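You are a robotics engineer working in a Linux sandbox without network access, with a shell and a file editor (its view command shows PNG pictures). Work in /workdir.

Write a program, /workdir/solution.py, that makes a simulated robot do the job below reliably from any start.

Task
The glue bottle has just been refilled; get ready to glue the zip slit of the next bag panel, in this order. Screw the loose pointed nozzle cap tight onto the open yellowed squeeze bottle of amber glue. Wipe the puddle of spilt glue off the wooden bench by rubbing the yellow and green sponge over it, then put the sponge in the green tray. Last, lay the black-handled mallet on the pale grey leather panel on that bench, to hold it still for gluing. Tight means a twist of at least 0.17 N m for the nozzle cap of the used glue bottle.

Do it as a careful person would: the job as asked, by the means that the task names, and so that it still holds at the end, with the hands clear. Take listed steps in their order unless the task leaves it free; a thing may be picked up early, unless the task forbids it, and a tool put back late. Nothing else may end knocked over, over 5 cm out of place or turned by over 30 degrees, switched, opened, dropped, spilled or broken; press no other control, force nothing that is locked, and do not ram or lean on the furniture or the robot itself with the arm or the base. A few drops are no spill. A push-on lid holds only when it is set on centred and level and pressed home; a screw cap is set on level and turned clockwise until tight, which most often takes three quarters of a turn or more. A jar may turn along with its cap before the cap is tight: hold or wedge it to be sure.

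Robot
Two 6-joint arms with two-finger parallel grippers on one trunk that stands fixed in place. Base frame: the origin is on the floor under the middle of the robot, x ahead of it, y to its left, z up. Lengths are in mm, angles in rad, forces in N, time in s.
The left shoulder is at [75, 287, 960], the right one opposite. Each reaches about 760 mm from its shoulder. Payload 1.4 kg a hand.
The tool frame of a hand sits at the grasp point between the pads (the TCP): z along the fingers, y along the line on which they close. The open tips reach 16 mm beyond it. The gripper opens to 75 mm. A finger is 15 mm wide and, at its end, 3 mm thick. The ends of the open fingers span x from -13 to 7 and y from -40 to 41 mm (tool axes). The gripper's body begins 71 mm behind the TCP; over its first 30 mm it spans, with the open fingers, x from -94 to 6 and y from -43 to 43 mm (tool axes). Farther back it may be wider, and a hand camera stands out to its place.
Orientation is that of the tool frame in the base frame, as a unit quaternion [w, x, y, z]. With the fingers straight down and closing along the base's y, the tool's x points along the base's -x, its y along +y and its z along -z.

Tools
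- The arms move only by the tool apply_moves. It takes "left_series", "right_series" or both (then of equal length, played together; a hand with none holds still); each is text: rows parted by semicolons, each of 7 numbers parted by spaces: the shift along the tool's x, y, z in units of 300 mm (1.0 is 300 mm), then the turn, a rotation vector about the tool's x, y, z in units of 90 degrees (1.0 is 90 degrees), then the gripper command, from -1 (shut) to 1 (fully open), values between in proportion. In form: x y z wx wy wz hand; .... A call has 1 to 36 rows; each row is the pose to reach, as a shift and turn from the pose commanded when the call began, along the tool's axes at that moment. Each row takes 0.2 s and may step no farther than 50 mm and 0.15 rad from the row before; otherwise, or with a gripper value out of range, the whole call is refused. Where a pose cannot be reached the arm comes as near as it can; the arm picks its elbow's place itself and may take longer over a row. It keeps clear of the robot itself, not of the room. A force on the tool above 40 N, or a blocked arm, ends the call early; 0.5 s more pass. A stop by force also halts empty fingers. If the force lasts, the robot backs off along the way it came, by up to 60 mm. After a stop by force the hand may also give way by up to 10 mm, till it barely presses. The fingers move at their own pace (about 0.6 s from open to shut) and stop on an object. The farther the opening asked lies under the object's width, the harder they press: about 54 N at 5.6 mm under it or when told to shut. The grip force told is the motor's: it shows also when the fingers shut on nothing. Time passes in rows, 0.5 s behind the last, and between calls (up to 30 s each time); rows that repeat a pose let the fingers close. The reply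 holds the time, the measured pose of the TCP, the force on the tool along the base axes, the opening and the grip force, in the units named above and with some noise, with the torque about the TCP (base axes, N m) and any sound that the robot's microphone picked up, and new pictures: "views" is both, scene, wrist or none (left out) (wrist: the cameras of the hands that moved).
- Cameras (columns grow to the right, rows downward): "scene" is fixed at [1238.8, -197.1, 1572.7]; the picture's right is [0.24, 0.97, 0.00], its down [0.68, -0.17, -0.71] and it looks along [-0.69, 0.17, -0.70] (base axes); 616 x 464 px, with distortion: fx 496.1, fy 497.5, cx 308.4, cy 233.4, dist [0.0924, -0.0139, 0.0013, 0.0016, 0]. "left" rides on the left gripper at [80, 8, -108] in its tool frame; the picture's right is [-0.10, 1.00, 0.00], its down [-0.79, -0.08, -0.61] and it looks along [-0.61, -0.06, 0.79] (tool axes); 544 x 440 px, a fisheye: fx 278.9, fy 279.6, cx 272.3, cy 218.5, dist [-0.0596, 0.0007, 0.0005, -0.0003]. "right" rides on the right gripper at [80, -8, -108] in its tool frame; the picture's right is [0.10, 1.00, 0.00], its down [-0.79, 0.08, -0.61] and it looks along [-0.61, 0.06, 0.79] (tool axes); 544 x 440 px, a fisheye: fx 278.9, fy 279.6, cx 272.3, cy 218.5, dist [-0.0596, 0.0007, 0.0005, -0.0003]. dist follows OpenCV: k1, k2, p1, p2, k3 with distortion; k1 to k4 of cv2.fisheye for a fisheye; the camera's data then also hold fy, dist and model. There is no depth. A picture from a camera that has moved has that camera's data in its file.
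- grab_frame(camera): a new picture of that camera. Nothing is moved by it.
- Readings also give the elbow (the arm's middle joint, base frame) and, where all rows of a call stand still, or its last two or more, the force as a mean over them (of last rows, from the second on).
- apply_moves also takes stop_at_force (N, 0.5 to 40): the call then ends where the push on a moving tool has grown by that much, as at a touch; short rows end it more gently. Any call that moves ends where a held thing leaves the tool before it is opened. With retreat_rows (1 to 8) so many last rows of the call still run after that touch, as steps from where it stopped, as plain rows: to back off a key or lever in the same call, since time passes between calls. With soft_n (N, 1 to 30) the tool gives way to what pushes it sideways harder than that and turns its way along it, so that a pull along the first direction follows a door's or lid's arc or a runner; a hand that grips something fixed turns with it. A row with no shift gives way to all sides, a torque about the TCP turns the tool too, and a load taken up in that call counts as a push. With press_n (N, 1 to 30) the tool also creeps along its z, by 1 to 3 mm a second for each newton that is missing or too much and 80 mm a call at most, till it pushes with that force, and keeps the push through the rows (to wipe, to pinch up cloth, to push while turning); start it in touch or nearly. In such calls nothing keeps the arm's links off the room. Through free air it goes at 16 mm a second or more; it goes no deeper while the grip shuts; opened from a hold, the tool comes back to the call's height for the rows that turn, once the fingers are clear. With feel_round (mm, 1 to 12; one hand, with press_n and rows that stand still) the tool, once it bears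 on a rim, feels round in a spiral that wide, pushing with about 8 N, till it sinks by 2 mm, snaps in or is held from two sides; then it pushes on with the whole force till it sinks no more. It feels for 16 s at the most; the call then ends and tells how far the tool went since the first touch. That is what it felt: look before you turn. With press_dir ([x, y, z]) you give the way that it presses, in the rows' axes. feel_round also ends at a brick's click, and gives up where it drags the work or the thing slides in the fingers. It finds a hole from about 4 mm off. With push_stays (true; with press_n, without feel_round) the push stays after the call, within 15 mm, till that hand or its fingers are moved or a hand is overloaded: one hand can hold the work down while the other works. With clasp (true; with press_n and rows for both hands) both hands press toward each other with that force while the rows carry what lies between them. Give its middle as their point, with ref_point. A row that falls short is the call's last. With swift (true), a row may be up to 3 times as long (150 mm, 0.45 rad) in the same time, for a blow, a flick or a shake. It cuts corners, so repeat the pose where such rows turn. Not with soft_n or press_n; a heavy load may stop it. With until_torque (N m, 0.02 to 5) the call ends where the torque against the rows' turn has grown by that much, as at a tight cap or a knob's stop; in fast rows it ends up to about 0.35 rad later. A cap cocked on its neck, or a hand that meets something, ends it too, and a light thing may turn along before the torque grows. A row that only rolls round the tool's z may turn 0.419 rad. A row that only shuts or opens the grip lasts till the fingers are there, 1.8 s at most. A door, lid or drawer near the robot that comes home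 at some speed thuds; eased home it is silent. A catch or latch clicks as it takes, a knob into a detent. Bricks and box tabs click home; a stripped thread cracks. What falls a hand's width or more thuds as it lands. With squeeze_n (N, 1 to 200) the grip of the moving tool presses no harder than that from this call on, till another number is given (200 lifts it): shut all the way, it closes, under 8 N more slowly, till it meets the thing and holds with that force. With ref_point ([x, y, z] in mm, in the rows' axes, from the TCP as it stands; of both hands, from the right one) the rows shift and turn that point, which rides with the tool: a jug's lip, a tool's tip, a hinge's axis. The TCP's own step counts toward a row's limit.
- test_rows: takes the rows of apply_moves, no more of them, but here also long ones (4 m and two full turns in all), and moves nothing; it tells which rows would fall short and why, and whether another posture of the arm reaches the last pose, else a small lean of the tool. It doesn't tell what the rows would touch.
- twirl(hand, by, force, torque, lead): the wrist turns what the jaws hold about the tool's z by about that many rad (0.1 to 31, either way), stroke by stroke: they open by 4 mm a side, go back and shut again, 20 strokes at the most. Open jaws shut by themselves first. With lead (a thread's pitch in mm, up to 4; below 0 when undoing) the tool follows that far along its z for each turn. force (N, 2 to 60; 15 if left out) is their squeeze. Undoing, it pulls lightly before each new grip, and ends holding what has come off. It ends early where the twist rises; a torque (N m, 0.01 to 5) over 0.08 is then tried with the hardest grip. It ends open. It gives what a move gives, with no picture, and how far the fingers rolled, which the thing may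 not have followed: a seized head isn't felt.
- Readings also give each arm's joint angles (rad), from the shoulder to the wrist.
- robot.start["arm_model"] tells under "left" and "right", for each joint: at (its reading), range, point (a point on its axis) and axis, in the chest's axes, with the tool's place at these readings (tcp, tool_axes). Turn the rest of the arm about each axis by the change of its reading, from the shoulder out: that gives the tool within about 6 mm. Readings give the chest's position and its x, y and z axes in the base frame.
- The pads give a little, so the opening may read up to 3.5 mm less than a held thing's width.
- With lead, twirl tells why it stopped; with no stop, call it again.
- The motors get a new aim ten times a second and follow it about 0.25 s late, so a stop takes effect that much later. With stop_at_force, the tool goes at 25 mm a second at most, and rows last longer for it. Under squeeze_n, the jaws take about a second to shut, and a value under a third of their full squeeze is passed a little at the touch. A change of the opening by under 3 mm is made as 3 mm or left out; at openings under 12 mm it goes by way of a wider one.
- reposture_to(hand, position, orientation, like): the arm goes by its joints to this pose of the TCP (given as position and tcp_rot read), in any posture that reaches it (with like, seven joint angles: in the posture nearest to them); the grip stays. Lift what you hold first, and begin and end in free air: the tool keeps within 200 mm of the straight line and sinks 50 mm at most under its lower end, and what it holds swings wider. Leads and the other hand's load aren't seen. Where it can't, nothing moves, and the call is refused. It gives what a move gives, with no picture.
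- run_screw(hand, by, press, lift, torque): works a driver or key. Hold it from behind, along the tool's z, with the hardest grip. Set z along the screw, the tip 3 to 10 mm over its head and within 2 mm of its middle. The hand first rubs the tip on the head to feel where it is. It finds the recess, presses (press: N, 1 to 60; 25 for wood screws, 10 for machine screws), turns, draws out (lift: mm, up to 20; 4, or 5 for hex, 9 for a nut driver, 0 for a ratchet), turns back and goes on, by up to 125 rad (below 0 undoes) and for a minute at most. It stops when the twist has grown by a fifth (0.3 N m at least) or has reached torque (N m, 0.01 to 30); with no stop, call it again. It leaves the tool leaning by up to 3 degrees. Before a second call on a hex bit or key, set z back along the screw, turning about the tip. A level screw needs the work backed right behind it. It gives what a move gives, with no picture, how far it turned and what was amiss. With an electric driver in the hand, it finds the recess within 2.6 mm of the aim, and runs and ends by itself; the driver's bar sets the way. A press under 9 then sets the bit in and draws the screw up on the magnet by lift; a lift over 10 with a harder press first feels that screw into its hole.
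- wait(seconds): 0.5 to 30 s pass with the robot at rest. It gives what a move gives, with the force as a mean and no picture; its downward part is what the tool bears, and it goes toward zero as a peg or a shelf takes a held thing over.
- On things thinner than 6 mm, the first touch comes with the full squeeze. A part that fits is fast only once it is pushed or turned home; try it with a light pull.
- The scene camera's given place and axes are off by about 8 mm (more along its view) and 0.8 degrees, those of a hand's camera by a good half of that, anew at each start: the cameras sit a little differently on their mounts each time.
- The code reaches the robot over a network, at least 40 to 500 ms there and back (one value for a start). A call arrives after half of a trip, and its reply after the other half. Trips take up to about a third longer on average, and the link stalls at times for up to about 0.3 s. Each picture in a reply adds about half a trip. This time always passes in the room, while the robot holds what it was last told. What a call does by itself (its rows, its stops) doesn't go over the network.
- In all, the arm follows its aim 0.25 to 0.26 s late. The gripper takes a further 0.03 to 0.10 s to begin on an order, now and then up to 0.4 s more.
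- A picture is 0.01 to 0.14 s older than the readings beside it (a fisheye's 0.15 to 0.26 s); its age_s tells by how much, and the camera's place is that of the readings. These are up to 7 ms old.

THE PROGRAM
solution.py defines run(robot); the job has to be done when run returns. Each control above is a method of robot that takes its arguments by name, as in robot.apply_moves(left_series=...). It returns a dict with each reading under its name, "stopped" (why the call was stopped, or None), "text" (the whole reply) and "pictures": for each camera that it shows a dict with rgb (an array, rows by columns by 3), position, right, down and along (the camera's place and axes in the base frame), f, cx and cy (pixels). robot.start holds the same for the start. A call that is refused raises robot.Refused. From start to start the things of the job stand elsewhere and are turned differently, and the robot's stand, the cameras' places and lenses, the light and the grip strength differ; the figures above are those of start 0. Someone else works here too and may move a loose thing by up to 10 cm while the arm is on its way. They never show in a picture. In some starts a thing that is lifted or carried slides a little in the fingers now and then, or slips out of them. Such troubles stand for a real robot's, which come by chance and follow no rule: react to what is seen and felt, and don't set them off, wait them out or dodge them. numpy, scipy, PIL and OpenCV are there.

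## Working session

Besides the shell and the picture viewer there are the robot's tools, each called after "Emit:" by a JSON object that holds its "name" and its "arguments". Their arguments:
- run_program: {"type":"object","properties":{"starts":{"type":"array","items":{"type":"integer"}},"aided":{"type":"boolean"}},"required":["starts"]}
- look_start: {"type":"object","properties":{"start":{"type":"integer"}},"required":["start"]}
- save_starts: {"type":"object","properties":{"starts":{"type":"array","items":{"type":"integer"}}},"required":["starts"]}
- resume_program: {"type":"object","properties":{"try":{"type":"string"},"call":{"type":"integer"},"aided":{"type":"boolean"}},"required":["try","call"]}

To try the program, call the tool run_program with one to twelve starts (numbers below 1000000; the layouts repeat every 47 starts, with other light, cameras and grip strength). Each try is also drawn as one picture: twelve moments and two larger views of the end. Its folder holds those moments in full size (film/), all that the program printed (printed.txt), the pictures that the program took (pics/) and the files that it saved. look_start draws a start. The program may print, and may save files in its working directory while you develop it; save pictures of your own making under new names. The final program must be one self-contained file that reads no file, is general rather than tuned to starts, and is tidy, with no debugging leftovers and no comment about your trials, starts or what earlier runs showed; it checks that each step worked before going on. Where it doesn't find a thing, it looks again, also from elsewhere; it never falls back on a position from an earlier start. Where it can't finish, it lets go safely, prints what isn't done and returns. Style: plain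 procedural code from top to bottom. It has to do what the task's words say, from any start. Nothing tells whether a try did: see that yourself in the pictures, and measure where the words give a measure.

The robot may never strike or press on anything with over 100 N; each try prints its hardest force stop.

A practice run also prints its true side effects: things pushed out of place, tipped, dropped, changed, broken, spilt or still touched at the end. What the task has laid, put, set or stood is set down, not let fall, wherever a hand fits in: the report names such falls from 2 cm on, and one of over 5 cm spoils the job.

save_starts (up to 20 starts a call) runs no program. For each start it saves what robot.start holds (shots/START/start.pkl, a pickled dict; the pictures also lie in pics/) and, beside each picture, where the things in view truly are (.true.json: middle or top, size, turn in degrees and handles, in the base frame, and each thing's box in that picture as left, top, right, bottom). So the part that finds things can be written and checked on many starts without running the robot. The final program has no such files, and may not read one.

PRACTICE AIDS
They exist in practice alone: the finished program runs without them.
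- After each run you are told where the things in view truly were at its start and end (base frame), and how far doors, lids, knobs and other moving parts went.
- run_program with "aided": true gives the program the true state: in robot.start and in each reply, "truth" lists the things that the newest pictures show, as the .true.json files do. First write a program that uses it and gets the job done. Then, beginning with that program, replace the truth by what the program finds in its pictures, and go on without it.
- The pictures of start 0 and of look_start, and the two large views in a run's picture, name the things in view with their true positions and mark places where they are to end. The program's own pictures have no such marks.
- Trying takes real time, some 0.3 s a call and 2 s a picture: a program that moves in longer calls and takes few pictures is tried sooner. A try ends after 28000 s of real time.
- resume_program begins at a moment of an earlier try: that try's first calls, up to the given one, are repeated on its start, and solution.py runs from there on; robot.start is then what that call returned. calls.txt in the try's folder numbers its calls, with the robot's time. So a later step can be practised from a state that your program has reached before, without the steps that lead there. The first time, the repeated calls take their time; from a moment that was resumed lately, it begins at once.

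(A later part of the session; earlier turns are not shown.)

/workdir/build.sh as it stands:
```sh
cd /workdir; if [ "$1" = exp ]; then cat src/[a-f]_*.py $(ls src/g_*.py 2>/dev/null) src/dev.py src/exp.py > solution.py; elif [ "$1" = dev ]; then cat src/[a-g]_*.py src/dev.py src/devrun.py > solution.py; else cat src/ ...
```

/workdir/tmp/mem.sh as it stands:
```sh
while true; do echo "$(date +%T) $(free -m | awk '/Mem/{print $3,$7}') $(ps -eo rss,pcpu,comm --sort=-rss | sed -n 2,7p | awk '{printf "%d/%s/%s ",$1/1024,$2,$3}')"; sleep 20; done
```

```bash
cd /workdir && cat src/f_plan.py
```

```text
# ---------------------------------------------------------------- choosing grasps and places

WORK_WIDTH = 1160                  # of the stretch of bench before the robot on which things may be slid


def make_place(xy, yaw=0.0, base=0.0, cost=0.0):
    return SimpleNamespace(xy=np.array(xy, float), yaw=yaw, base=base, cost=cost)


def make_grasp(name, spot, R, width, floor, cost=0.0):
    """A tool pose in a thing's own frame: pads round the spot, opened to width, tips that far over its foot."""
    tips = np.array([(x, y, 16) for x in (-13, 7) for y in (-width / 2, width / 2)]) @ R.T
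    along = (spot[2] - floor + tips[:, 2].min() + 3 * R[2, 0]) / R[2, 2]
    return SimpleNamespace(name=name, p=spot - R @ [-3, 0, along], R=R, width=width, cost=cost)


def tilted(yaw, lean, roll=0):
    """Hand axes from degrees: leaning along the hand's body, and rolled sideways about that line."""
    return turn(np.radians(roll) * np.r_[heading(np.radians(yaw)), 0]) @ hand_axes(np.radians(yaw), np.radians(lean))


def raised(p, R, height):
    """A pose raised by height. A leaning hand also draws back as it rises, which keeps it within reach."""
    return p + height * UP - max(0, height - 20) * R[:, 2] * [1, 1, 0] * (R[2, 2] > -0.95), R


def pose_for(grasp, place, height=0.0):
    """The tool's pose with the grasped thing at a place, or raised over it."""
    Z = about_up(place.yaw)
    return raised(at(place.xy, place.base) + Z @ grasp.p, Z @ grasp.R, height)


def facing(grasp, xy, yaw, base=0.0, cost=0.0):
    """The place for a held thing at which the hand's body points toward yaw."""
    return make_place(xy, yaw - direction(-grasp.R[:, 0]), base, cost)


def cheapest(options, extra_cost):
    """The option with the least sum of its own cost and a further one that takes time to work out, and that sum."""
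    best, least = None, np.inf
    for option in sorted(options, key=lambda option: option.cost):
        if option.cost >= least:
            break
        cost = option.cost + extra_cost(option)
        if cost < least:
            best, least = option, cost
    return best, least


def tightness(gap):
    """What a small clearance costs."""
    return max(0.0, 22 - gap) / 5 if gap > 5 else np.inf


def descent_cost(arm, grasp, place, load, onto):
    """What the narrowest gap on the way down to a place costs, and an arm that is stretched nearly straight there."""
    q = joints_for(arm, *pose_for(grasp, place, 20))
    if q is None:
        return np.inf
    poses = [pose_for(grasp, place, height) for height in (70, 45, 20, 0)]
    gap = room(arm, poses, hand_balls(arm, grasp.width, load), (grasp.name, "bench", onto))
    return tightness(gap) + 8 * max(0.0, 0.7 - q[2])


def pick_cost(arm, grasp, place):
    """What it costs to take a thing at a place; a grasp that has failed before costs more."""
    failures = sum(old.name == grasp.name and np.allclose(old.R, grasp.R, atol=0.05) for old in world.failed)
    return 2 * failures + descent_cost(arm, grasp, place, None, "panel" if place.base else None)


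def put_cost(arm, grasp, place, onto):
    return descent_cost(arm, grasp, place, grasp, onto)


def cap_grasp(yaw, lean, cost=0.0):
    return make_grasp("cap", np.array([0, 0, 10]), tilted(yaw, lean), 46, 2, cost)


def bodies_round_cap(arm, lean):
    """The yaws at which the hand could turn the cap, clockwise, each with the arm's balls or None if out of reach."""
    grasp, hand, bottle = cap_grasp(0, lean), hand_balls(arm, 40), known("bottle")
    bodies = []
    for yaw in bearing(arm, bottle.xy) + np.radians(np.arange(100, -125, -10)):
        low, high = (joints_for(arm, *pose_for(grasp, make_place(bottle.xy, yaw, CAP_FOOT), h)) for h in (0, 34))
        bodies.append((yaw, None if low is None or high is None else body_balls(arm, low, hand)))
    return bodies


def longest_stroke(bodies, others):
    """The first yaw and the sweep of the longest clockwise stroke that keeps clear of the other arm's balls."""
    best = (0.0, 0.0)
    for clear, run in itertools.groupby(bodies, lambda body: body[1] is not None and gap_between(body[1], others) > 4):
        yaws = [yaw for yaw, _ in run]
        if clear and yaws[0] - yaws[-1] > best[1]:
            best = (yaws[0], yaws[0] - yaws[-1])
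    return best


def best_stroke(bodies_by_lean, others):
    """The cost, the hand's lean, the first yaw and the sweep of the best stroke."""
    return min((lean / 8 + 2 / sweep if sweep > 0.3 else np.inf, lean, yaw, sweep)
               for lean, bodies in bodies_by_lean.items() for yaw, sweep in [longest_stroke(bodies, others)])


def best_hold(left, right):
    """A grasp round the bottle's body, from the side, that leaves the other hand room to turn the cap."""
    bottle = known("bottle")
    bodies = {lean: bodies_round_cap(right, lean) for lean in (0, 8, 15, 32)}
    toward = np.degrees(bearing(left, bottle.xy))
    grasps = [SimpleNamespace(name="bottle", p=[0, 0, 80] - R @ [0, 0, 15], R=R, width=75, cost=abs(skew) / 40)
              for skew in range(-40, 41, 10) for R in [tilted(toward + skew, 78)]]

    def extra_cost(grasp):
        cost = pick_cost(left, grasp, bottle)
        if cost < np.inf:
            held = body_balls(left, joints_for(left, *pose_for(grasp, bottle)), hand_balls(left, 60))
            cost += best_stroke(bodies, held + [0, 0, 0, 3.5, 0])[0]
        return cost

    return cheapest(grasps, extra_cost)[0]


def sponge_grasps(rolls):
    return [make_grasp("sponge", np.array([0, 0, 20]), tilted(yaw, lean, roll), 75, 10 - abs(roll) / 4,
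                       abs(lean - 24) / 12 + abs(roll) / 10)
            for yaw, lean, roll in itertools.product((0, 180), (12, 20, 28, 36, 44), rolls)]


def wiping_lanes(arm, grasp, yaw):
    """Side-to-side lanes over the glue, as far as there is room for them, and the share of the glue they cover."""
    glue, hand = spin(world.glue, -yaw), hand_balls(arm, 40, grasp)
    near, far = glue[:, 0].min() + 28, glue[:, 0].max() - 28
    lanes, covered = [], np.zeros(len(glue), bool)
    for ahead in np.linspace(near, far, int((far - near) / 45) + 2) if far > near else [(near + far) / 2]:
        band = np.abs(glue[:, 0] - ahead) < 40
        if not band.any():
            continue
        across = np.arange(glue[band, 1].min() - 6, glue[band, 1].max() + 13, 6)
        places = [(side, facing(grasp, spin([ahead, side], yaw), yaw)) for side in across]
        runs = itertools.groupby(places, lambda spot: room(arm, [pose_for(grasp, spot[1], 10)], hand, ("bench",)) > 6
                                 and room(arm, [pose_for(grasp, spot[1])], hand, ("bench", "panel")) > 6)
        run = max((list(run) for clear, run in runs if clear), key=len, default=[])
        if len(run) > 2:
            lanes.append([place for _, place in run])
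            covered |= band & (glue[:, 1] > run[0][0] - 26) & (glue[:, 1] < run[-1][0] + 26)
    return lanes, covered.mean()


def best_wipe(arm, grasp):
    """The lanes that cover most of the glue, and the share that they cover."""
    best = ([], 0.0)
    for skew in (0, -20, 20, -40, 40):
        lanes, share = wiping_lanes(arm, grasp, bearing(arm, world.glue.mean(0)) + np.radians(skew))
        if share > best[1]:
            best = (lanes, share)
        if share == 1:
            break
    return best


def best_spot_in_tray(arm, grasp):
    tray = known("tray")
    spots = [facing(grasp, tray.xy, bearing(arm, tray.xy) + np.radians(skew), TRAY_FLOOR, abs(skew) / 30)
             for skew in range(-90, 91, 15)]
    return cheapest(spots, lambda spot: put_cost(arm, grasp, spot, "tray"))


def shaft_grasps(spots, leans, leeway):
    """Grasps along the mallet that keep the fingers off its head and the camera off its handle.

    Each leeway mm from its centre of mass costs 1.
    """
    grasps, mallet = [], SimpleNamespace(name="mallet", xy=np.zeros(2), yaw=0.0, base=-BENCH)
    for s, yaw, lean, roll in itertools.product(spots, (0, 180), leans, (0, -14, 14)):
        grasp = make_grasp("mallet", np.array([s, 0, 14.5]), tilted(yaw, lean, roll), 44 - abs(roll) / 2, 3,
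                           lean / 30 + abs(roll) / 6 + abs(s + 52) / leeway)
        balls = bare_hand(-1, 44).copy()
        balls[:, :3] = balls[:, :3] @ grasp.R.T + grasp.p
        off_head = (np.hypot(balls[:, 0] + 109, balls[:, 2] - 15.5) - balls[:, 3]).min() - 15.5
        if off_head > 1.5 and gap_to(balls[balls[:, 4] == 0], mallet) > 7:
            grasps.append(grasp)
    return grasps


def head_grasps(leans, cost):
    """Grasps round the nearer half of the mallet's head."""
    return [make_grasp("mallet", np.array([-109, -24 * side, 15.5]), tilted(90 * side, lean, roll), 54 - abs(roll) / 2, 3,
                       cost + lean / 30 + abs(roll) / 8)
            for side, lean, roll in itertools.product((-1, 1), leans, (0, -14, 14))]


def mallet_lifts():
    return shaft_grasps((-35, -52, -60), (12, 20, 28, 35, 41, 46), 12) + head_grasps((16, 25, 33, 40, 46), 3)


def mallet_slides():
    """Ways to slide the mallet: held anywhere along it or by its head, or with shut fingers hooked over the head."""
    grasps = shaft_grasps((-63, -45, 10, 50, 95), (12, 26, 38, 47), 80) + head_grasps((16, 28, 39, 48), 1)
    for side, yaw, lean in itertools.product((-22, 22), (0, -25, 25, -45, 45), (46, 52, 58)):
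        R = tilted(yaw, lean)
        grasps.append(SimpleNamespace(name="mallet", p=[-92, side, 24] - R @ [7, 0, 16], R=R, width=0,
                                      cost=3 + lean / 30 + abs(yaw) / 30))
    return grasps


def overhang(mallet):
    """How far the ends of the mallet's head or the middle of its grip lie outside the panel."""
    return beyond("panel", mallet.xy + spin([(-109, -40), (-109, 40), (50, 0)], mallet.yaw)).max()


def rests_on_panel():
    """Places for the mallet on the panel: best along it, with head and handle on it, on the near side of its slit."""
    panel = known("panel")
    near = heading(wrapped(panel.yaw + np.pi / 2, np.pi) + np.pi)
    rests = []
    for skew, along, shift, flip in itertools.product(range(-32, 33, 8), (10, 20, 30, 40), range(-20, 41, 10), (0, np.pi)):
        yaw = panel.yaw + flip + np.radians(skew)
        rest = make_place(panel.xy + along * heading(yaw) + shift * near, yaw, PANEL_TOP)
        rest.cost = abs(skew) / 16 + abs(shift - 10) / 20 + abs(along - 30) / 30 + max(0, overhang(rest) + 16) / 4
        rests.append(rest)
    return [rest for rest in rests if overhang(rest) < 20]


def best_rest(arm, grasp, rests):
    return cheapest(rests, lambda rest: put_cost(arm, grasp, rest, "panel"))


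def footprint(name, place):
    corners = [(x + u * length, y + v * width) for x, y, length, width, _, _ in BLOCKS[name] for u in (-1, 1) for v in (-1, 1)]
    return place.xy + spin(corners, place.yaw)


def best_slide(arm, lifts, slides):
    """Search a grid of places for the least sliding, with new grasps if need be, after which a lift can take the thing.

    Gives the first slide's grasp and the places along its way, or None.
    """
    thing = world.things.pop(lifts[0].name)
    hands = [hand_balls(arm, grasp.width, grasp) for grasp in slides]
    moves = [(move, np.linalg.norm(move)) for move in itertools.product((-1, 0, 1), repeat=3) if any(move)]
    front = MAP_X[np.argmax((world.weight > 0).mean(1) > 0.25)] + 10
    side = max(WORK_WIDTH / 2, np.abs(footprint(thing.name, thing)[:, 1]).max() + 10)

    @functools.cache
    def place_at(cell):
        place = make_place(thing.xy + 40 * np.array(cell[:2]), thing.yaw + np.radians(20) * cell[2])
        x, y = footprint(thing.name, place).T
        return place if cell == (0, 0, 0) or (x.min() > front and np.abs(y).max() < side and max(map(abs, cell[:2])) < 5) else None

    LOOSE, LIFTED = -1, -2
    queue = [(grasp.cost + pick_cost(arm, grasp, thing), k, (0, 0, 0), ()) for k, grasp in enumerate(slides)]
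    heapq.heapify(queue)
    done, found = {(LOOSE, (0, 0, 0))}, None
    while queue and queue[0][0] < np.inf and len(done) < 150000 and not found:
        cost, hold, cell, way = heapq.heappop(queue)
        if (hold, cell) in done or not place_at(cell):
            continue
        done.add((hold, cell))
        place, way = place_at(cell), way + ((hold, cell),)
        if hold == LIFTED:
            first = itertools.takewhile(lambda state: state[0] != LOOSE, way)
            found = slides[way[0][0]], [place_at(cell) for _, cell in first]
            nexts = []
        elif hold == LOOSE:
            lift = cheapest(lifts, lambda grasp: pick_cost(arm, grasp, place))[1] - lifts[0].cost
            nexts = [(1.5 * lift, LIFTED, cell)] + [(5 + grasp.cost, k, cell) for k, grasp in enumerate(slides)]
        else:
            grasp = slides[hold]
            gap = room(arm, [pose_for(grasp, place)], hands[hold], (thing.name, "bench"))
            if gap < 8:
                continue
            back = -unit(spin(grasp.R[:, 2], place.yaw))
            nexts = [(tightness(gap) / 2, LOOSE, cell)]
            nexts += [(far + tightness(gap) / 4, hold, tuple(a + b for a, b in zip(cell, move))) for move, far in moves
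                      if grasp.width or (not move[2] and back @ move[:2] > 0.75 * far)]
        for more, *state in nexts:
            if tuple(state) not in done:
                heapq.heappush(queue, (cost + more, *state, way))
    world.things[thing.name] = thing
    return found
```

```bash
cd /workdir && cat src/g_steps.py
```

```text
# ---------------------------------------------------------------- taking and putting

# The squeeze in N for each thing, and the least and most opening in mm that tell it is properly held.
GRIPS = {"cap": (60, 27.5, 34), "bottle": (20, 50, 68), "sponge": (15, 22, 62), "mallet": (200, 9, 34)}
MALLET_WEIGHT = 4.0


def look_both(arm):
    """Views from the hand's camera and the scene's; from the hand's alone if it cannot be located."""
    view = look(arm)
    return [view, look_from_scene()] if view.located else [view]


def look_for(arm, name):
    """Look for a thing again. Tells how much has changed round the hand, in mm."""
    return check_on(name, look_both(arm))


def lower(arm, grasp, place, heights):
    """Steer down over a place, unless something stops the hand. Tells by how many mm the tool ends over its goal."""
    before = np.inf
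    for height in heights:
        steer(arm, *pose_for(grasp, place, height))
        above = tool_pose(arm)[0][2] - pose_for(grasp, place, height)[0][2]
        if above > max(8, before + 3):
            break
        before = above
    return tool_pose(arm)[0][2] - pose_for(grasp, place)[0][2]


def rise(arm, height=70):
    """Draw the hand straight up out of where it is, as far as the arm reaches."""
    poses = [raised(*tool_pose(arm), h) for h in (8, 20, 32, 45, 70) if h <= height]
    poses = list(itertools.takewhile(lambda pose: joints_for(arm, *pose, 0.02) is not None, poses))
    if poses:
        drive(arm, poses)


def holds(arm, name):
    return GRIPS[name][1] <= opening(arm) <= GRIPS[name][2]


def shut_on(arm, grasp):
    """Close the fingers on a thing, which from then on counts as part of the hand, held as the hand really stands."""
    set_grip(arm, 0, GRIPS[grasp.name][0])
    thing, (p, R) = world.things.pop(grasp.name), tool_pose(arm)
    foot, tilt = (at(thing.xy, thing.base) - p) @ R, rotvec(pose_for(grasp, thing)[1].T @ R)[1]
    foot[1] = -grasp.p @ grasp.R[:, 1]
    arm.load, arm.source = copy.copy(grasp), thing
    arm.load.R = grasp.R @ turn([0, tilt, 0])
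    arm.load.p = -arm.load.R @ foot
    if grasp.width and not holds(arm, grasp.name):
        let_go(arm, thing)
        world.failed.append(grasp)
        raise Trouble(f"the fingers did not close properly on the {grasp.name}")


def take(arm, name, choose):
    """Grasp a thing as choose() says, looking again on the way down in case it has been moved."""
    for _ in range(4):
        thing, grasp = known(name), choose()
        if not grasp:
            raise Trouble(f"the {arm.name} hand has no way to grasp the {name}")
        set_grip(arm, grasp.width)
        travel(arm, *pose_for(grasp, thing, 70))
        if look_for(arm, name) > 25 or pick_cost(arm, grasp, thing) == np.inf:
            continue
        lower(arm, grasp, thing, (55, 42))
        if look_for(arm, name) > 15:
            rise(arm, 32)
            continue
        if lower(arm, grasp, thing, (30, 20, 10, 4, 0, 0)) > (4 if name == "cap" else 6):
            world.failed.append(grasp)
            raise Trouble(f"the fingers met something on the way down to the {name}")
        return shut_on(arm, grasp)
    raise Trouble(f"the {name} does not stay where it was seen")


def held_place(arm):
    """Where the held thing is, going by the tool's pose."""
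    p, R = tool_pose(arm)
    Z = R @ arm.load.R.T
    foot = p - Z @ arm.load.p
    return make_place(foot[:2], direction(Z[:, 0]), foot[2] - BENCH)


def let_go(arm, place):
    """Open the fingers on a thing that stands at a place."""
    grasp, arm.load, arm.burden = arm.load, None, 0.0
    world.things[grasp.name] = SimpleNamespace(name=grasp.name, xy=place.xy, yaw=place.yaw, base=place.base)
    set_grip(arm, grasp.width)


def check_hold(arm):
    if not holds(arm, arm.load.name):
        raise Trouble(f"the {arm.load.name} has slipped in the fingers")


def set_down(arm, place):
    """Lower the held thing from over a place till it rests there, let go and draw back."""
    if lower(arm, arm.load, place, (50, 35, 20, 10, 4, 1)) > 20:
        raise Trouble(f"the {arm.load.name} met something on the way down")
    arm.burden = 0.0
    drive(arm, [pose_for(arm.load, place)], press=1)
    now = held_place(arm)
    let_go(arm, make_place(now.xy, now.yaw, place.base))
    rise(arm)


def carry_over(arm, onto, choose, height=70):
    """Bring the held thing over the place that choose() gives on another thing, which may get moved meanwhile."""
    for _ in range(4):
        place = choose()
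        if not place:
            raise Trouble(f"the {arm.load.name} cannot be brought to the {onto}")
        travel(arm, *pose_for(arm.load, place, height))
        check_hold(arm)
        if look_for(arm, onto) < 15:
            return choose() or place
    raise Trouble(f"the {onto} does not stay where it was seen")


def slide(arm, places):
    """Slide the held thing over the bench through these places, and leave it there."""
    grasp = arm.load
    poses = [pose_for(grasp, place) for place in places]
    drive(arm, [pose for a, b in zip(poses, poses[1:]) for pose in between(a, b, 14)], press=1, rub=2, step=14)
    steer(arm, *poses[-1])
    now = held_place(arm)
    let_go(arm, make_place(now.xy, now.yaw))
    rise(arm)
    look_for(arm, grasp.name)


def pick_up(arm, lifts, slides):
    """Take a thing by the best of the lifts, after sliding it over the bench if none is good where it lies."""
    name, plan = lifts[0].name, SimpleNamespace(way=None)

    def choose():
        lift, cost = cheapest(lifts, lambda grasp: pick_cost(arm, grasp, known(name)))
        found = cost > lifts[0].cost + 5 and not known(name).base and best_slide(arm, lifts, slides)
        grasp, plan.way = found or (lift, None)
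        return grasp

    for _ in range(5):
        take(arm, name, choose)
        if not plan.way:
            return
        slide(arm, plan.way)
    raise Trouble(f"the {name} could not be slid to where it can be lifted")


def usable(grasps, later_cost):
    """The grasps that can go on to do what is needed, with the cost of that added, best first."""
    for grasp in grasps:
        grasp.cost += later_cost(grasp)
    grasps = sorted((grasp for grasp in grasps if grasp.cost < np.inf), key=lambda grasp: grasp.cost)
    if not grasps:
        raise Trouble("no grasp reaches the place where the thing is needed")
    return [grasp for grasp in grasps if grasp.cost < grasps[0].cost + 5]


# ---------------------------------------------------------------- the cap

def cap_in_hand(arm, view):
    """Where a view from the hand shows the held cap's foot, in the tool's frame."""
    p, R = view.p - view.R @ arm.lens_R.T @ arm.lens_p, view.R @ arm.lens_R.T
    frame = R @ arm.load.R.T
    return (fit_round([view], CAP, p - frame @ arm.load.p, 6, frame, frame.T[:2])[0] - p) @ R


def check_cap_on(views):
    if not find_cap_on_bottle(views):
        raise Trouble("the cap is not seen on the bottle")


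def cap_stroke(arm, leans):
    """The hand's lean, its first yaw and the sweep of the best stroke for turning the cap on the bottle."""
    cost, lean, first, sweep = best_stroke({lean: bodies_round_cap(arm, lean) for lean in leans}, other_balls(arm))
    if cost == np.inf:
        raise Trouble("there is no room to turn the cap")
    return lean, first, sweep


def find_neck(arm, place):
    """Lower the held cap over the bottle's neck, trying a little aside if it lands on the rim. Tells how high it sits."""
    middle = place.xy
    for aside in ((0, 0), (-2, 0), (2, 0), (0, 2), (0, -2), (-4, 0), (4, 0)):
        place.xy = middle + spin(aside, direction(-tool_pose(arm)[1][:, 0]))
        seat = lower(arm, arm.load, place, (22, 18, 15, 12, 8, 4, 2))
        if seat < 9:
            return seat
        drive(arm, [pose_for(arm.load, place, 22)])
    raise Trouble("the cap did not go over the neck")


def set_cap_on(arm):
    """Put the cap on the bottle's neck and give it a first turn."""
    lean = cap_stroke(arm, (14, 24, 32))[0]
    toward = np.degrees(bearing(arm, known("cap").xy))
    grasps = [cap_grasp(toward + skew, lean, abs(skew) / 40) for skew in range(-105, 106, 15)]
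    take(arm, "cap", lambda: cheapest(grasps, lambda grasp: pick_cost(arm, grasp, known("cap")))[0])
    grasp = arm.load
    gripped = cap_in_hand(arm, snap(arm))
    grasp.p = (grasp.p - grasp.R @ gripped) / 2
    rise(arm)

    def neck():
        return facing(grasp, known("bottle").xy, cap_stroke(arm, [lean])[1], CAP_FOOT)

    lower(arm, grasp, carry_over(arm, "bottle", neck, 34), (30, 26))
    view = look(arm)
    if np.linalg.norm(cap_in_hand(arm, view) - gripped) > 2.5:
        raise Trouble("the cap has slid in the fingers")
    if refind("bottle", [view]) > 8:
        raise Trouble("the bottle has moved")
    start, sweep = neck(), min(3.3, cap_stroke(arm, [lean])[2])
    seat = find_neck(arm, start)
    turns = [make_place(start.xy, start.yaw - angle, CAP_FOOT + seat) for angle in np.arange(0, sweep, 0.1)]
    drive(arm, [pose_for(grasp, turns[0])], press=12)
    drive(arm, [pose_for(grasp, place) for place in turns[1:]], press=12)
    drive(arm, [pose_for(grasp, turns[-1], -1)])
    let_go(arm, make_place(start.xy, 0, CAP_FOOT))
    rise(arm, 45)


def hold_bottle(arm, other):
    """Grasp the bottle's body from the side. The camera cannot see the bench from there, so it looks from above first."""
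    bottle = known("bottle")
    set_grip(arm, 75)
    for _ in range(4):
        grasp = best_hold(arm, other)
        if not grasp:
            raise Trouble("the left hand has no way to hold the bottle")
        yaw = direction(grasp.R[:, 2])
        poses = [(at(bottle.xy - back * heading(yaw), 190), hand_axes(yaw, np.radians(50))) for back in (150, 190, 230, 270)]
        travel(arm, *next((pose for pose in poses if joints_for(arm, *pose) is not None), poses[-1]))
        views = look_both(arm)
        if check_on("bottle", views) < 15:
            break
    check_cap_on(views)
    height = known("cap").base
    travel(arm, *pose_for(grasp, bottle, 70))
    lower(arm, grasp, bottle, (55, 42))
    check_cap_on([sort_pixels(snap(arm)), look_from_scene()])
    known("cap").base = height
    if lower(arm, grasp, bottle, (30, 20, 12, 5, 0, 0)) > 6:
        raise Trouble("the fingers met something on the way down to the bottle")
    set_grip(arm, 0, GRIPS["bottle"][0])
    if not holds(arm, "bottle"):
        raise Trouble("the fingers did not close properly on the bottle")


def read_twist(arm):
    """The torque against a clockwise turn, as the motors tell it."""
    return world.read[arm.name + "_torque"][2]


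def tighten_cap():
    """Hold the bottle with the left hand and turn the cap, stroke by stroke, till it resists well over 0.17 N m."""
    left, arm = world.arms["left"], world.arms["right"]
    if not capped():
        set_cap_on(arm)
    go_to_lookout(arm)
    hold_bottle(left, arm)
    lean, first, sweep = cap_stroke(arm, (0, 8, 15, 32))
    grasp, sweep = cap_grasp(0, lean), min(sweep, 1.7)

    def pose(angle, height=0.0):
        return pose_for(grasp, make_place(world.things["cap"].xy, first - angle, CAP_FOOT), height)

    set_grip(arm, grasp.width)
    travel(arm, *pose(0, 34))
    fit_upright(known("cap"), look_both(arm), 8)
    lower(arm, grasp, make_place(known("cap").xy, first, CAP_FOOT), (24, 14, 6, 0, 0))
    idle = []
    for angle in np.linspace(0, sweep, 5)[1:]:
        drive(arm, [pose(a) for a in np.linspace(angle - sweep / 4, angle, 4)[1:]])
        idle.append(read_twist(arm))
    angle, turned, twist = sweep, 0.0, 0.0
    while twist < 0.25:
        if angle > sweep - 0.04:
            if turned > 4 * np.pi:
                raise Trouble("the cap turns without getting tight")
            drive(arm, [pose(angle)])
            set_grip(arm, 40)
            drive(arm, [pose(a) for a in np.linspace(angle, 0, int(angle / 0.12) + 2)[1:]])
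            steer(arm, *pose(0))
            set_grip(arm, 0, GRIPS["cap"][0])
            if not holds(arm, "cap"):
                raise Trouble("the fingers did not close properly on the cap")
            angle = 0.0
        step = min(0.3 if twist < 0.06 else 0.12 if twist < 0.15 else 0.05, 0.1 + turned, sweep - angle)
        drive(arm, [pose(a) for a in np.linspace(angle, angle + step, 2 + int(step / 0.11))[1:]], press=5)
        angle, turned = angle + step, turned + step
        idle.append(read_twist(arm))
        twist = idle[-1] - np.median(idle)
    drive(arm, [tool_pose(arm)])
    set_grip(arm, grasp.width)
    rise(arm, 32)
    set_grip(left, 75)
    go_to_lookout(arm)
    rise(left)
    go_to_lookout(left, 0)
    views = look_both(left)
    refind("bottle", views)
    check_cap_on(views)
    if known("cap").base > CAP_FOOT + 3:
        raise Trouble("the cap does not sit fully down on the bottle")


# ---------------------------------------------------------------- the spill and the sponge

def hold_sponge(arm, later_cost):
    if not arm.load:
        pick_up(arm, usable(sponge_grasps([0]), later_cost), sponge_grasps((0, -12, 12, -24, 24)))
        rise(arm)
        check_hold(arm)


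def rub(arm, lanes):
    """Press the sponge on the bench and rub it to and fro along each lane."""
    grasp = arm.load
    start = lanes[0][len(lanes[0]) // 2]
    travel(arm, *pose_for(grasp, start, 70))
    check_hold(arm)
    lower(arm, grasp, start, (45, 20, 8, 0))
    for lane in lanes:
        middle = len(lane) // 2
        for stretch in (lane[middle::-1], lane, lane[:middle - 1:-1]):
            drive(arm, [pose_for(grasp, place) for place in stretch], press=4, rub=2)
            p, R = pose_for(grasp, stretch[-1])
            for _ in range(2):
                if np.linalg.norm((tool_pose(arm)[0] - p)[:2]) > 4:
                    steer(arm, np.r_[p[:2], tool_pose(arm)[0][2]], R)
    rise(arm)


def glue_left(arm):
    """The places of the puddle that still show glue, seen with the sponge drawn out of the way."""
    go_to_lookout(arm, 0)
    view = look(arm)
    shown = glue_shown([view] * view.located + [look_from_scene()], world.puddle)
    left = world.puddle[shown > 0.1]
    return left[(cdist(left, left) < 4.5).sum(1) > 4]


def wipe_spill():
    """Rub the sponge over the glue till the cameras show none."""
    arm = world.arms["left"]
    if world.puddle is None:
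        raise Trouble("the puddle has not been found")
    shares = {}

    def later_cost(grasp):
        lean = round(grasp.R[2, 2], 2)
        if lean not in shares:
            shares[lean] = best_wipe(arm, grasp)[1]
        return 40 * (1 - shares[lean]) + best_spot_in_tray(arm, grasp)[1]

    for _ in range(4):
        if not len(world.glue):
            return
        hold_sponge(arm, later_cost)
        lanes = best_wipe(arm, arm.load)[0]
        if not lanes:
            break
        rub(arm, lanes)
        world.glue = glue_left(arm)
    if len(world.glue) > 0.02 * len(world.puddle):
        raise Trouble("some glue is still on the bench")


def sponge_in_tray(views):
    """Whether any of the views shows the sponge's yellow foam inside the green tray."""
    xy = known("tray").xy + spin(lattice(0, 66, 2.0), known("tray").yaw)
    return any((votes([view], "foam", xy, 14) > 0.3).sum() > 80 for view in views)


def store_sponge():
    """Set the sponge down in the middle of the tray."""
    arm = world.arms["left"]
    if arm.load or "sponge" in world.things:
        hold_sponge(arm, lambda grasp: best_spot_in_tray(arm, grasp)[1])
        set_down(arm, carry_over(arm, "tray", lambda: best_spot_in_tray(arm, arm.load)[0]))
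    views = [look(arm), look_from_scene()]
    go_to_lookout(arm)
    world.things.pop("sponge", None)
    if not sponge_in_tray(views + [look(arm)]):
        raise Trouble("the sponge is not in the tray")


# ---------------------------------------------------------------- the mallet

def lay_mallet():
    """Lay the mallet along the panel."""
    arm = world.arms["right"]
    rests = rests_on_panel()
    pick_up(arm, usable(mallet_lifts(), lambda grasp: best_rest(arm, grasp, rests)[1]), mallet_slides())
    arm.burden = MALLET_WEIGHT
    rise(arm)
    check_hold(arm)
    set_down(arm, carry_over(arm, "panel", lambda: best_rest(arm, arm.load, rests_on_panel())[0]))
    go_to_lookout(arm, 1)
    views = [look(arm), look_from_scene()]
    go_to_lookout(arm)
    refind("panel", views)
    refind("mallet", views)
    if overhang(known("mallet")) > 12:
        raise Trouble("the mallet does not lie fully on the panel")


# ---------------------------------------------------------------- the job

def free_hands():
    """Put back what the hands still hold, open them and draw them clear."""
    for arm in reversed(world.arms.values()):
        if arm.load and opening(arm) < 5:
            arm.load, arm.burden = None, 0.0
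        if arm.load:
            rise(arm, 20)
            travel(arm, *pose_for(arm.load, arm.source, 70))
            set_down(arm, arm.source)
        else:
            set_grip(arm, min(75, max(46, opening(arm) + 16)))
            rise(arm, 45)
        go_to_lookout(arm)


def attempt(step):
    """Do a step. If it goes wrong, free the hands, look where everything is now and begin it again."""
    for tries_left in range(4, -1, -1):
        try:
            return step()
        except (Trouble, world.robot.Refused) as trouble:
            print(f"{trouble}; " + ("trying again" if tries_left else "giving up"))
            free_hands()
            if not tries_left:
                raise
            look_round()


def run(robot):
    world.robot = robot
    steps = [(tighten_cap, "screwing the cap tight"), (wipe_spill, "wiping up the glue"),
             (store_sponge, "putting the sponge in the tray"), (lay_mallet, "laying the mallet on the panel")]
    try:
        take_stock(survey())
        while steps:
            attempt(steps[0][0])
            steps.pop(0)
        print("Done: cap tight, spill wiped, sponge in the tray, mallet on the panel.")
    except (Trouble, robot.Refused) as trouble:
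        print(f"Stopped because {trouble}. Not done: {', '.join(text for _, text in steps)}.")
```

```bash
cd /workdir && cat src/dev.py src/devrun.py tmp/o.sh tmp/off.py; cat tmp/sub.py
```

```text
# ---- dev
import pickle, time as _t
np.set_printoptions(precision=2,suppress=True,linewidth=170)
CALLS=[]; VIEWS=[]
class Spy:
    def __init__(s,r): s.r=r; s.start=r.start; s.Refused=r.Refused
    def __getattr__(s,n):
        f=getattr(s.r,n)
        def g(**k):
            o=f(**k); CALLS.append((n,k,o)); return o
        return g
_mv=make_view
def make_view(p,n):
    v=_mv(p,n); v.call=len(CALLS); v.told=(v.p,v.R); VIEWS.append(v)
    if len(VIEWS)>20:
        for k in ('kinds','red','yellow','light','colour','free','wood'): vars(VIEWS[-12]).pop(k,None)
    return v
def dump():
    keep=('name','rgb','p','R','fx','fy','cx','cy','dist','fisheye','located','q','call','support','told','bodies')
    pickle.dump(dict(start=world.robot.start,calls=CALLS,views=[{k:getattr(v,k) for k in keep if hasattr(v,k)} for v in VIEWS],arms=world.arms,looks=globals().get("LOOKS_LOG"),grain=world.grain,weight=world.weight),open('log.pkl','wb'))
def thing(name):
    return [t for t in world.robot.start['truth'] if t['name'].startswith(name) and 'centre' in t][0]
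def deg(R,R0=None): return np.degrees(rotvec(R@(FINGERS_DOWN if R0 is None else R0).T))
def tr(name):
    return [t for t in world.read['truth'] if t['name'].startswith(name) and 'centre' in t]
def st(arm,tag='',name=None):
    p,R=tool_pose(arm); r=world.read; n=arm.name
    print(len(CALLS),tag,(p-[0,0,760]).round(1),'z',R[:,2].round(2),'op',r[n+'_opening'],'F',r[n+'_wrist_force'],'T',r[n+'_torque'],*[(t['centre'],t.get('yaw'),t.get('tilt')) for t in (tr(name) if name else [])])
import traceback, functools
NAMES=dict(bottle='used',cap='nozz',sponge='spon',tray='tray',panel='top pan',mallet='two')
TRUTH={}
def tru(n):
    for r in [world.robot.start]+[c[2] for c in CALLS][::-1][:0]: pass
    for r in [c[2] for c in CALLS[::-1]]+[world.robot.start]:
        for t in r.get('truth',[]):
            if t['name'].startswith(NAMES[n]) and 'centre' in t: return '%s y%s t%s'%([int(c) for c in t['centre']],t.get('yaw'),t.get('tilt'))
    return ''
def say(*a): print('[%d]'%len(CALLS),*a,flush=True)
def fmt(x):
    if isinstance(x,SimpleNamespace):
        if hasattr(x,'bias'): return x.name
        if hasattr(x,'width'): return 'G(%s p%s z%s c%.1f)'%(x.name,x.p.round(0),x.R[:,2].round(2),x.cost)
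        if hasattr(x,'xy'): return 'P(%s %.0f b%.0f%s)'%(x.xy.round(1),np.degrees(x.yaw),x.base,' s%.2f f%.2f v%.2f'%(x.score,x.fit,x.seen) if hasattr(x,'score') else '')
        return 'view(%s,%s)'%(x.name,x.located)
    if isinstance(x,(list,tuple)): return '['+', '.join(fmt(y) for y in (x if len(x)<6 else list(x[:3])+list(x[-1:])))+']'
    if isinstance(x,np.ndarray): return str(x.round(1)) if x.size<7 else 'arr%d'%len(x)
    if isinstance(x,float): return '%.2f'%x
    if callable(x) or isinstance(x,dict): return '.'
    return str(x)
def spy(name,extra=None,args=True):
    f=globals()[name]
    def g(*a,**k):
        t=_t.process_time(); r=f(*a,**k); t=_t.process_time()-t
        say(name,' '.join(fmt(x) for x in a) if args else '','->',fmt(r),extra(*a) if extra else '','%.1fs'%t if t>1.5 else ''); return r
    globals()[name]=g
def armstate(arm,*a):
    p,R=tool_pose(arm); r=world.read; n=arm.name
    return 'tcp%s op%s F%s'%((p-[0,0,760]).round(1),r[n+'_opening'],r[n+'_wrist_force'])
_find=find; LOOKS_LOG=[]
def find(name,views,middle,half):
    r=_find(name,views,middle,half); LOOKS_LOG.append((len(CALLS),name,[v.call for v in views],np.array(middle),half,r and dict(vars(r)))); return r
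_ip=in_place; IP=[]
def in_place(t,views):
    r=_ip(t,views); IP.append((len(CALLS),t.name,r[0].score,r[0].fit,r[0].seen,r[1])); return r
def check_extra(name,views):
    l=[x for x in LOOKS_LOG if x[0]==len(CALLS)]
    return ' '.join('%s%s%.2f%s'%(x[1][:3],'=' if x[5] else '!',x[2],'/%.2f'%x[3] if x[3]!=1 else '') for x in IP if x[0]==len(CALLS))+' | '+' '.join('%s:%s'%(x[1][:3],'-' if x[5] is None else '%.2f/%.2f'%(x[5]['score'],x[5]['fit'])) for x in l)+' now '+fmt(world.things[name])+' true '+tru(name)
spy('check_on',check_extra); spy('lower',lambda arm,g,*a:armstate(arm)+' '+tru(g.name)); spy('shut_on',lambda arm,g:armstate(arm)+' '+tru(g.name))
spy('take_stock',lambda v:' '.join(n+fmt(t)+' true '+tru(n)+'\n' for n,t in world.things.items())+fmt(world.glue),False)
for n in ('cap_in_hand','find_cap_on_bottle','sponge_in_tray','find_neck','best_hold','best_slide','glue_left','usable','refind'):
    if n!='refind': spy(n,(lambda *a:fmt(world.things.get('cap'))+tru('cap')) if 'cap' in n else None,False)
spy('read_twist',lambda arm:'yaw %.0f '%np.degrees(direction(-tool_pose(arm)[1][:,0]))+armstate(arm)+tru('cap')+tru('bottle'),False)
spy('let_go',lambda arm,p:armstate(arm)); spy('rub',armstate,False); spy('check_hold',lambda arm:armstate(arm)+tru(arm.load.name))
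_fu=fit_upright
_lb=learn_bias
def learn_bias(arm,view):
    p,R=tool_pose(arm); _lb(arm,view)
    if world.things: say('   bias',arm.name,pose_gap(*tool_pose(arm),p,R).round(1),view.support)
spy('lay_mallet',lambda:'overhang %.0f '%overhang(known('mallet'))+fmt(known('mallet'))+fmt(known('panel'))+tru('mallet')+tru('panel'))
spy('hold_bottle',lambda arm,o:armstate(arm)+tru('bottle'))
_route=route
def route(arm,start,goal,hand):
    r=_route(arm,start,goal,hand); say('route',arm.name,(chain(arm,goal)[0]-[0,0,760]).round(0),'lift %.2f gap %.0f'%(goal[1]-r[0][-2][1] if len(r[0])>1 else 0,r[1])); return r
import os
_print=print; OUT=open('out.txt','w')
def print(*a,**k):
    _print(*a,file=OUT,flush=True)
    if not str(a[0]).startswith('['): _print(*a)
_run=run
def run(robot):
    t=_t.process_time()
    try: _run(Spy(robot))
    except Exception: print(traceback.format_exc()[-900:])
    finally:
        say('cpu %.0f'%(_t.process_time()-t),'pictures',len(VIEWS),'time',world.read['time_s']); dump()
cut -c1-${4:-200} /workdir/runs/$1/out.txt | grep -v "bias\|route" | sed 's/ G([^)]*)//; s/ s0\.[0-9]* f[01]\.[0-9]* v0\.[0-9]*//; s/yNone tNone//; s/\[view(\([a-z]*\),True), view(scene,True)\]//' | awk '/read_twist/{printf "%s ",$4; next}{print}' | sed -n "${2:-1},${3:-1000}p"
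import pickle,sys,glob,numpy as np,cv2
np.set_printoptions(precision=2,suppress=True,linewidth=170)
for f in sorted(glob.glob('/workdir/src/[a-g]_*.py')): exec(compile(open(f).read(),f,'exec'))
def loadlog(d):
    L=pickle.load(open(f'/workdir/runs/{d}/log.pkl','rb')); V=[]
    for v in L['views']:
        pic=dict(rgb=v['rgb'],position=v['p'],right=v['R'][:,0],down=v['R'][:,1],along=v['R'][:,2],f=v['fx'],fy=v['fy'],cx=v['cx'],cy=v['cy'],dist=v['dist'],model='fisheye' if v['fisheye'] else 'radial')
        w=make_view(pic,v['name'])
        for k in v:
            if k!='rgb': setattr(w,k,v[k])
        V.append(w)
    L['V']=V; L['by']={v.call:v for v in V if v.call>0}; L['scene']=[v for v in V if v.name=='scene'][0]
    return L
def ring(xy,r,h,n=60):
    a=np.linspace(0,2*np.pi,n); return at(np.asarray(xy)+r*np.c_[np.cos(a),np.sin(a)],h)
def crop(v,X,half,size=450,curves=(),gain=1):
    c=project(v,np.array(X,float)); s=size/(2*half)
    M=np.array([[s,0,size/2-s*c[0]],[0,s,size/2-s*c[1]]],np.float32)
    im=cv2.warpAffine(v.rgb[:,:,::-1].copy(),M,(size,size),flags=cv2.INTER_CUBIC)
    if gain!=1: im=np.clip((im.astype(np.float32)-np.median(im,(0,1)))*gain+128,0,255).astype(np.uint8)
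    for cu in curves:
        for u in project(v,cu)@M[:,:2].T+M[:,2]: cv2.circle(im,(int(u[0]*8),int(u[1]*8)),8,(255,0,0),-1,cv2.LINE_AA,3)
    cv2.putText(im,f'{v.name} {v.call}',(4,14),0,0.5,(0,0,255),1)
    return im
def grid(ims,n,f='/workdir/tmp/m.png'):
    ims=list(ims)
    while len(ims)%n: ims.append(ims[0]*0)
    cv2.imwrite(f,np.vstack([np.hstack(ims[i:i+n]) for i in range(0,len(ims),n)]))
def truth(L,name):
    return [t for t in L['start']['truth'] if t['name'].startswith(name) and 'centre' in t][0]
def state(L,call):
    world.read.update(L['start'])
    for c in L['calls'][:call]: world.read.update(c[2])
    world.arms=L['arms']
def bodies(L):
    for v in L['V']:
        if not hasattr(v,'bodies'):
            state(L,v.call); v.bodies={a.name:(read_joints(a),hand_balls(a,opening(a))) for a in world.arms.values()}
    state(L,len(L['calls']))
NM=dict(bottle='used',cap='nozz',sponge='spon',tray='tray',panel='top pan',mallet='two')
def true_at(L,call,n):
    for r in [c[2] for c in L['calls'][:call][::-1]]+[L['start']]:
        for t in r.get('truth',[]):
            if t['name'].startswith(NM[n]) and 'centre' in t: return t
def to_map(L):
    P={}
    for c,n,vs,mid,half,r in L['looks']:
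        if c==12 and r and n in ('bottle','cap','sponge','tray') and true_at(L,0 if n!='tray' else 12,n): P[n]=(complex(*true_at(L,12,n)['centre'][:2]),complex(*r['xy']))
    a,b=np.array(list(P.values())).T; k=((b-b.mean())@np.conj(a-a.mean()))/(abs(a-a.mean())**2).sum()
    f=lambda xy:(lambda z:np.array([z.real,z.imag]))(k*(complex(*xy[:2])-a.mean())+b.mean())
    return f,np.angle(k),abs(k)
def ready(L,calls):
    world.arms=L['arms']; return [sort_pixels(L['by'][c] if c else L['scene']) for c in calls]
def sub(f,a,b):
    f='/workdir/src/'+f; s=open(f).read(); assert s.count(a)==1,(f,a,s.count(a)); open(f,'w').write(s.replace(a,b))
def cut(f,a,b,new):
    f='/workdir/src/'+f; s=open(f).read(); i=s.index(a); j=s.index(b,i) if b else len(s); open(f,'w').write(s[:i]+new+s[j:])
```

```bash
cd /workdir && pkill -f mem.sh; rm -rf old/src5; cp -r src old/src5; sh build.sh dev && echo ok; df -h /workdir | tail -1; du -sh runs
```

```text
ok
/dev/vda        252G  4.5G   77G   6% /
2.5G	runs
```

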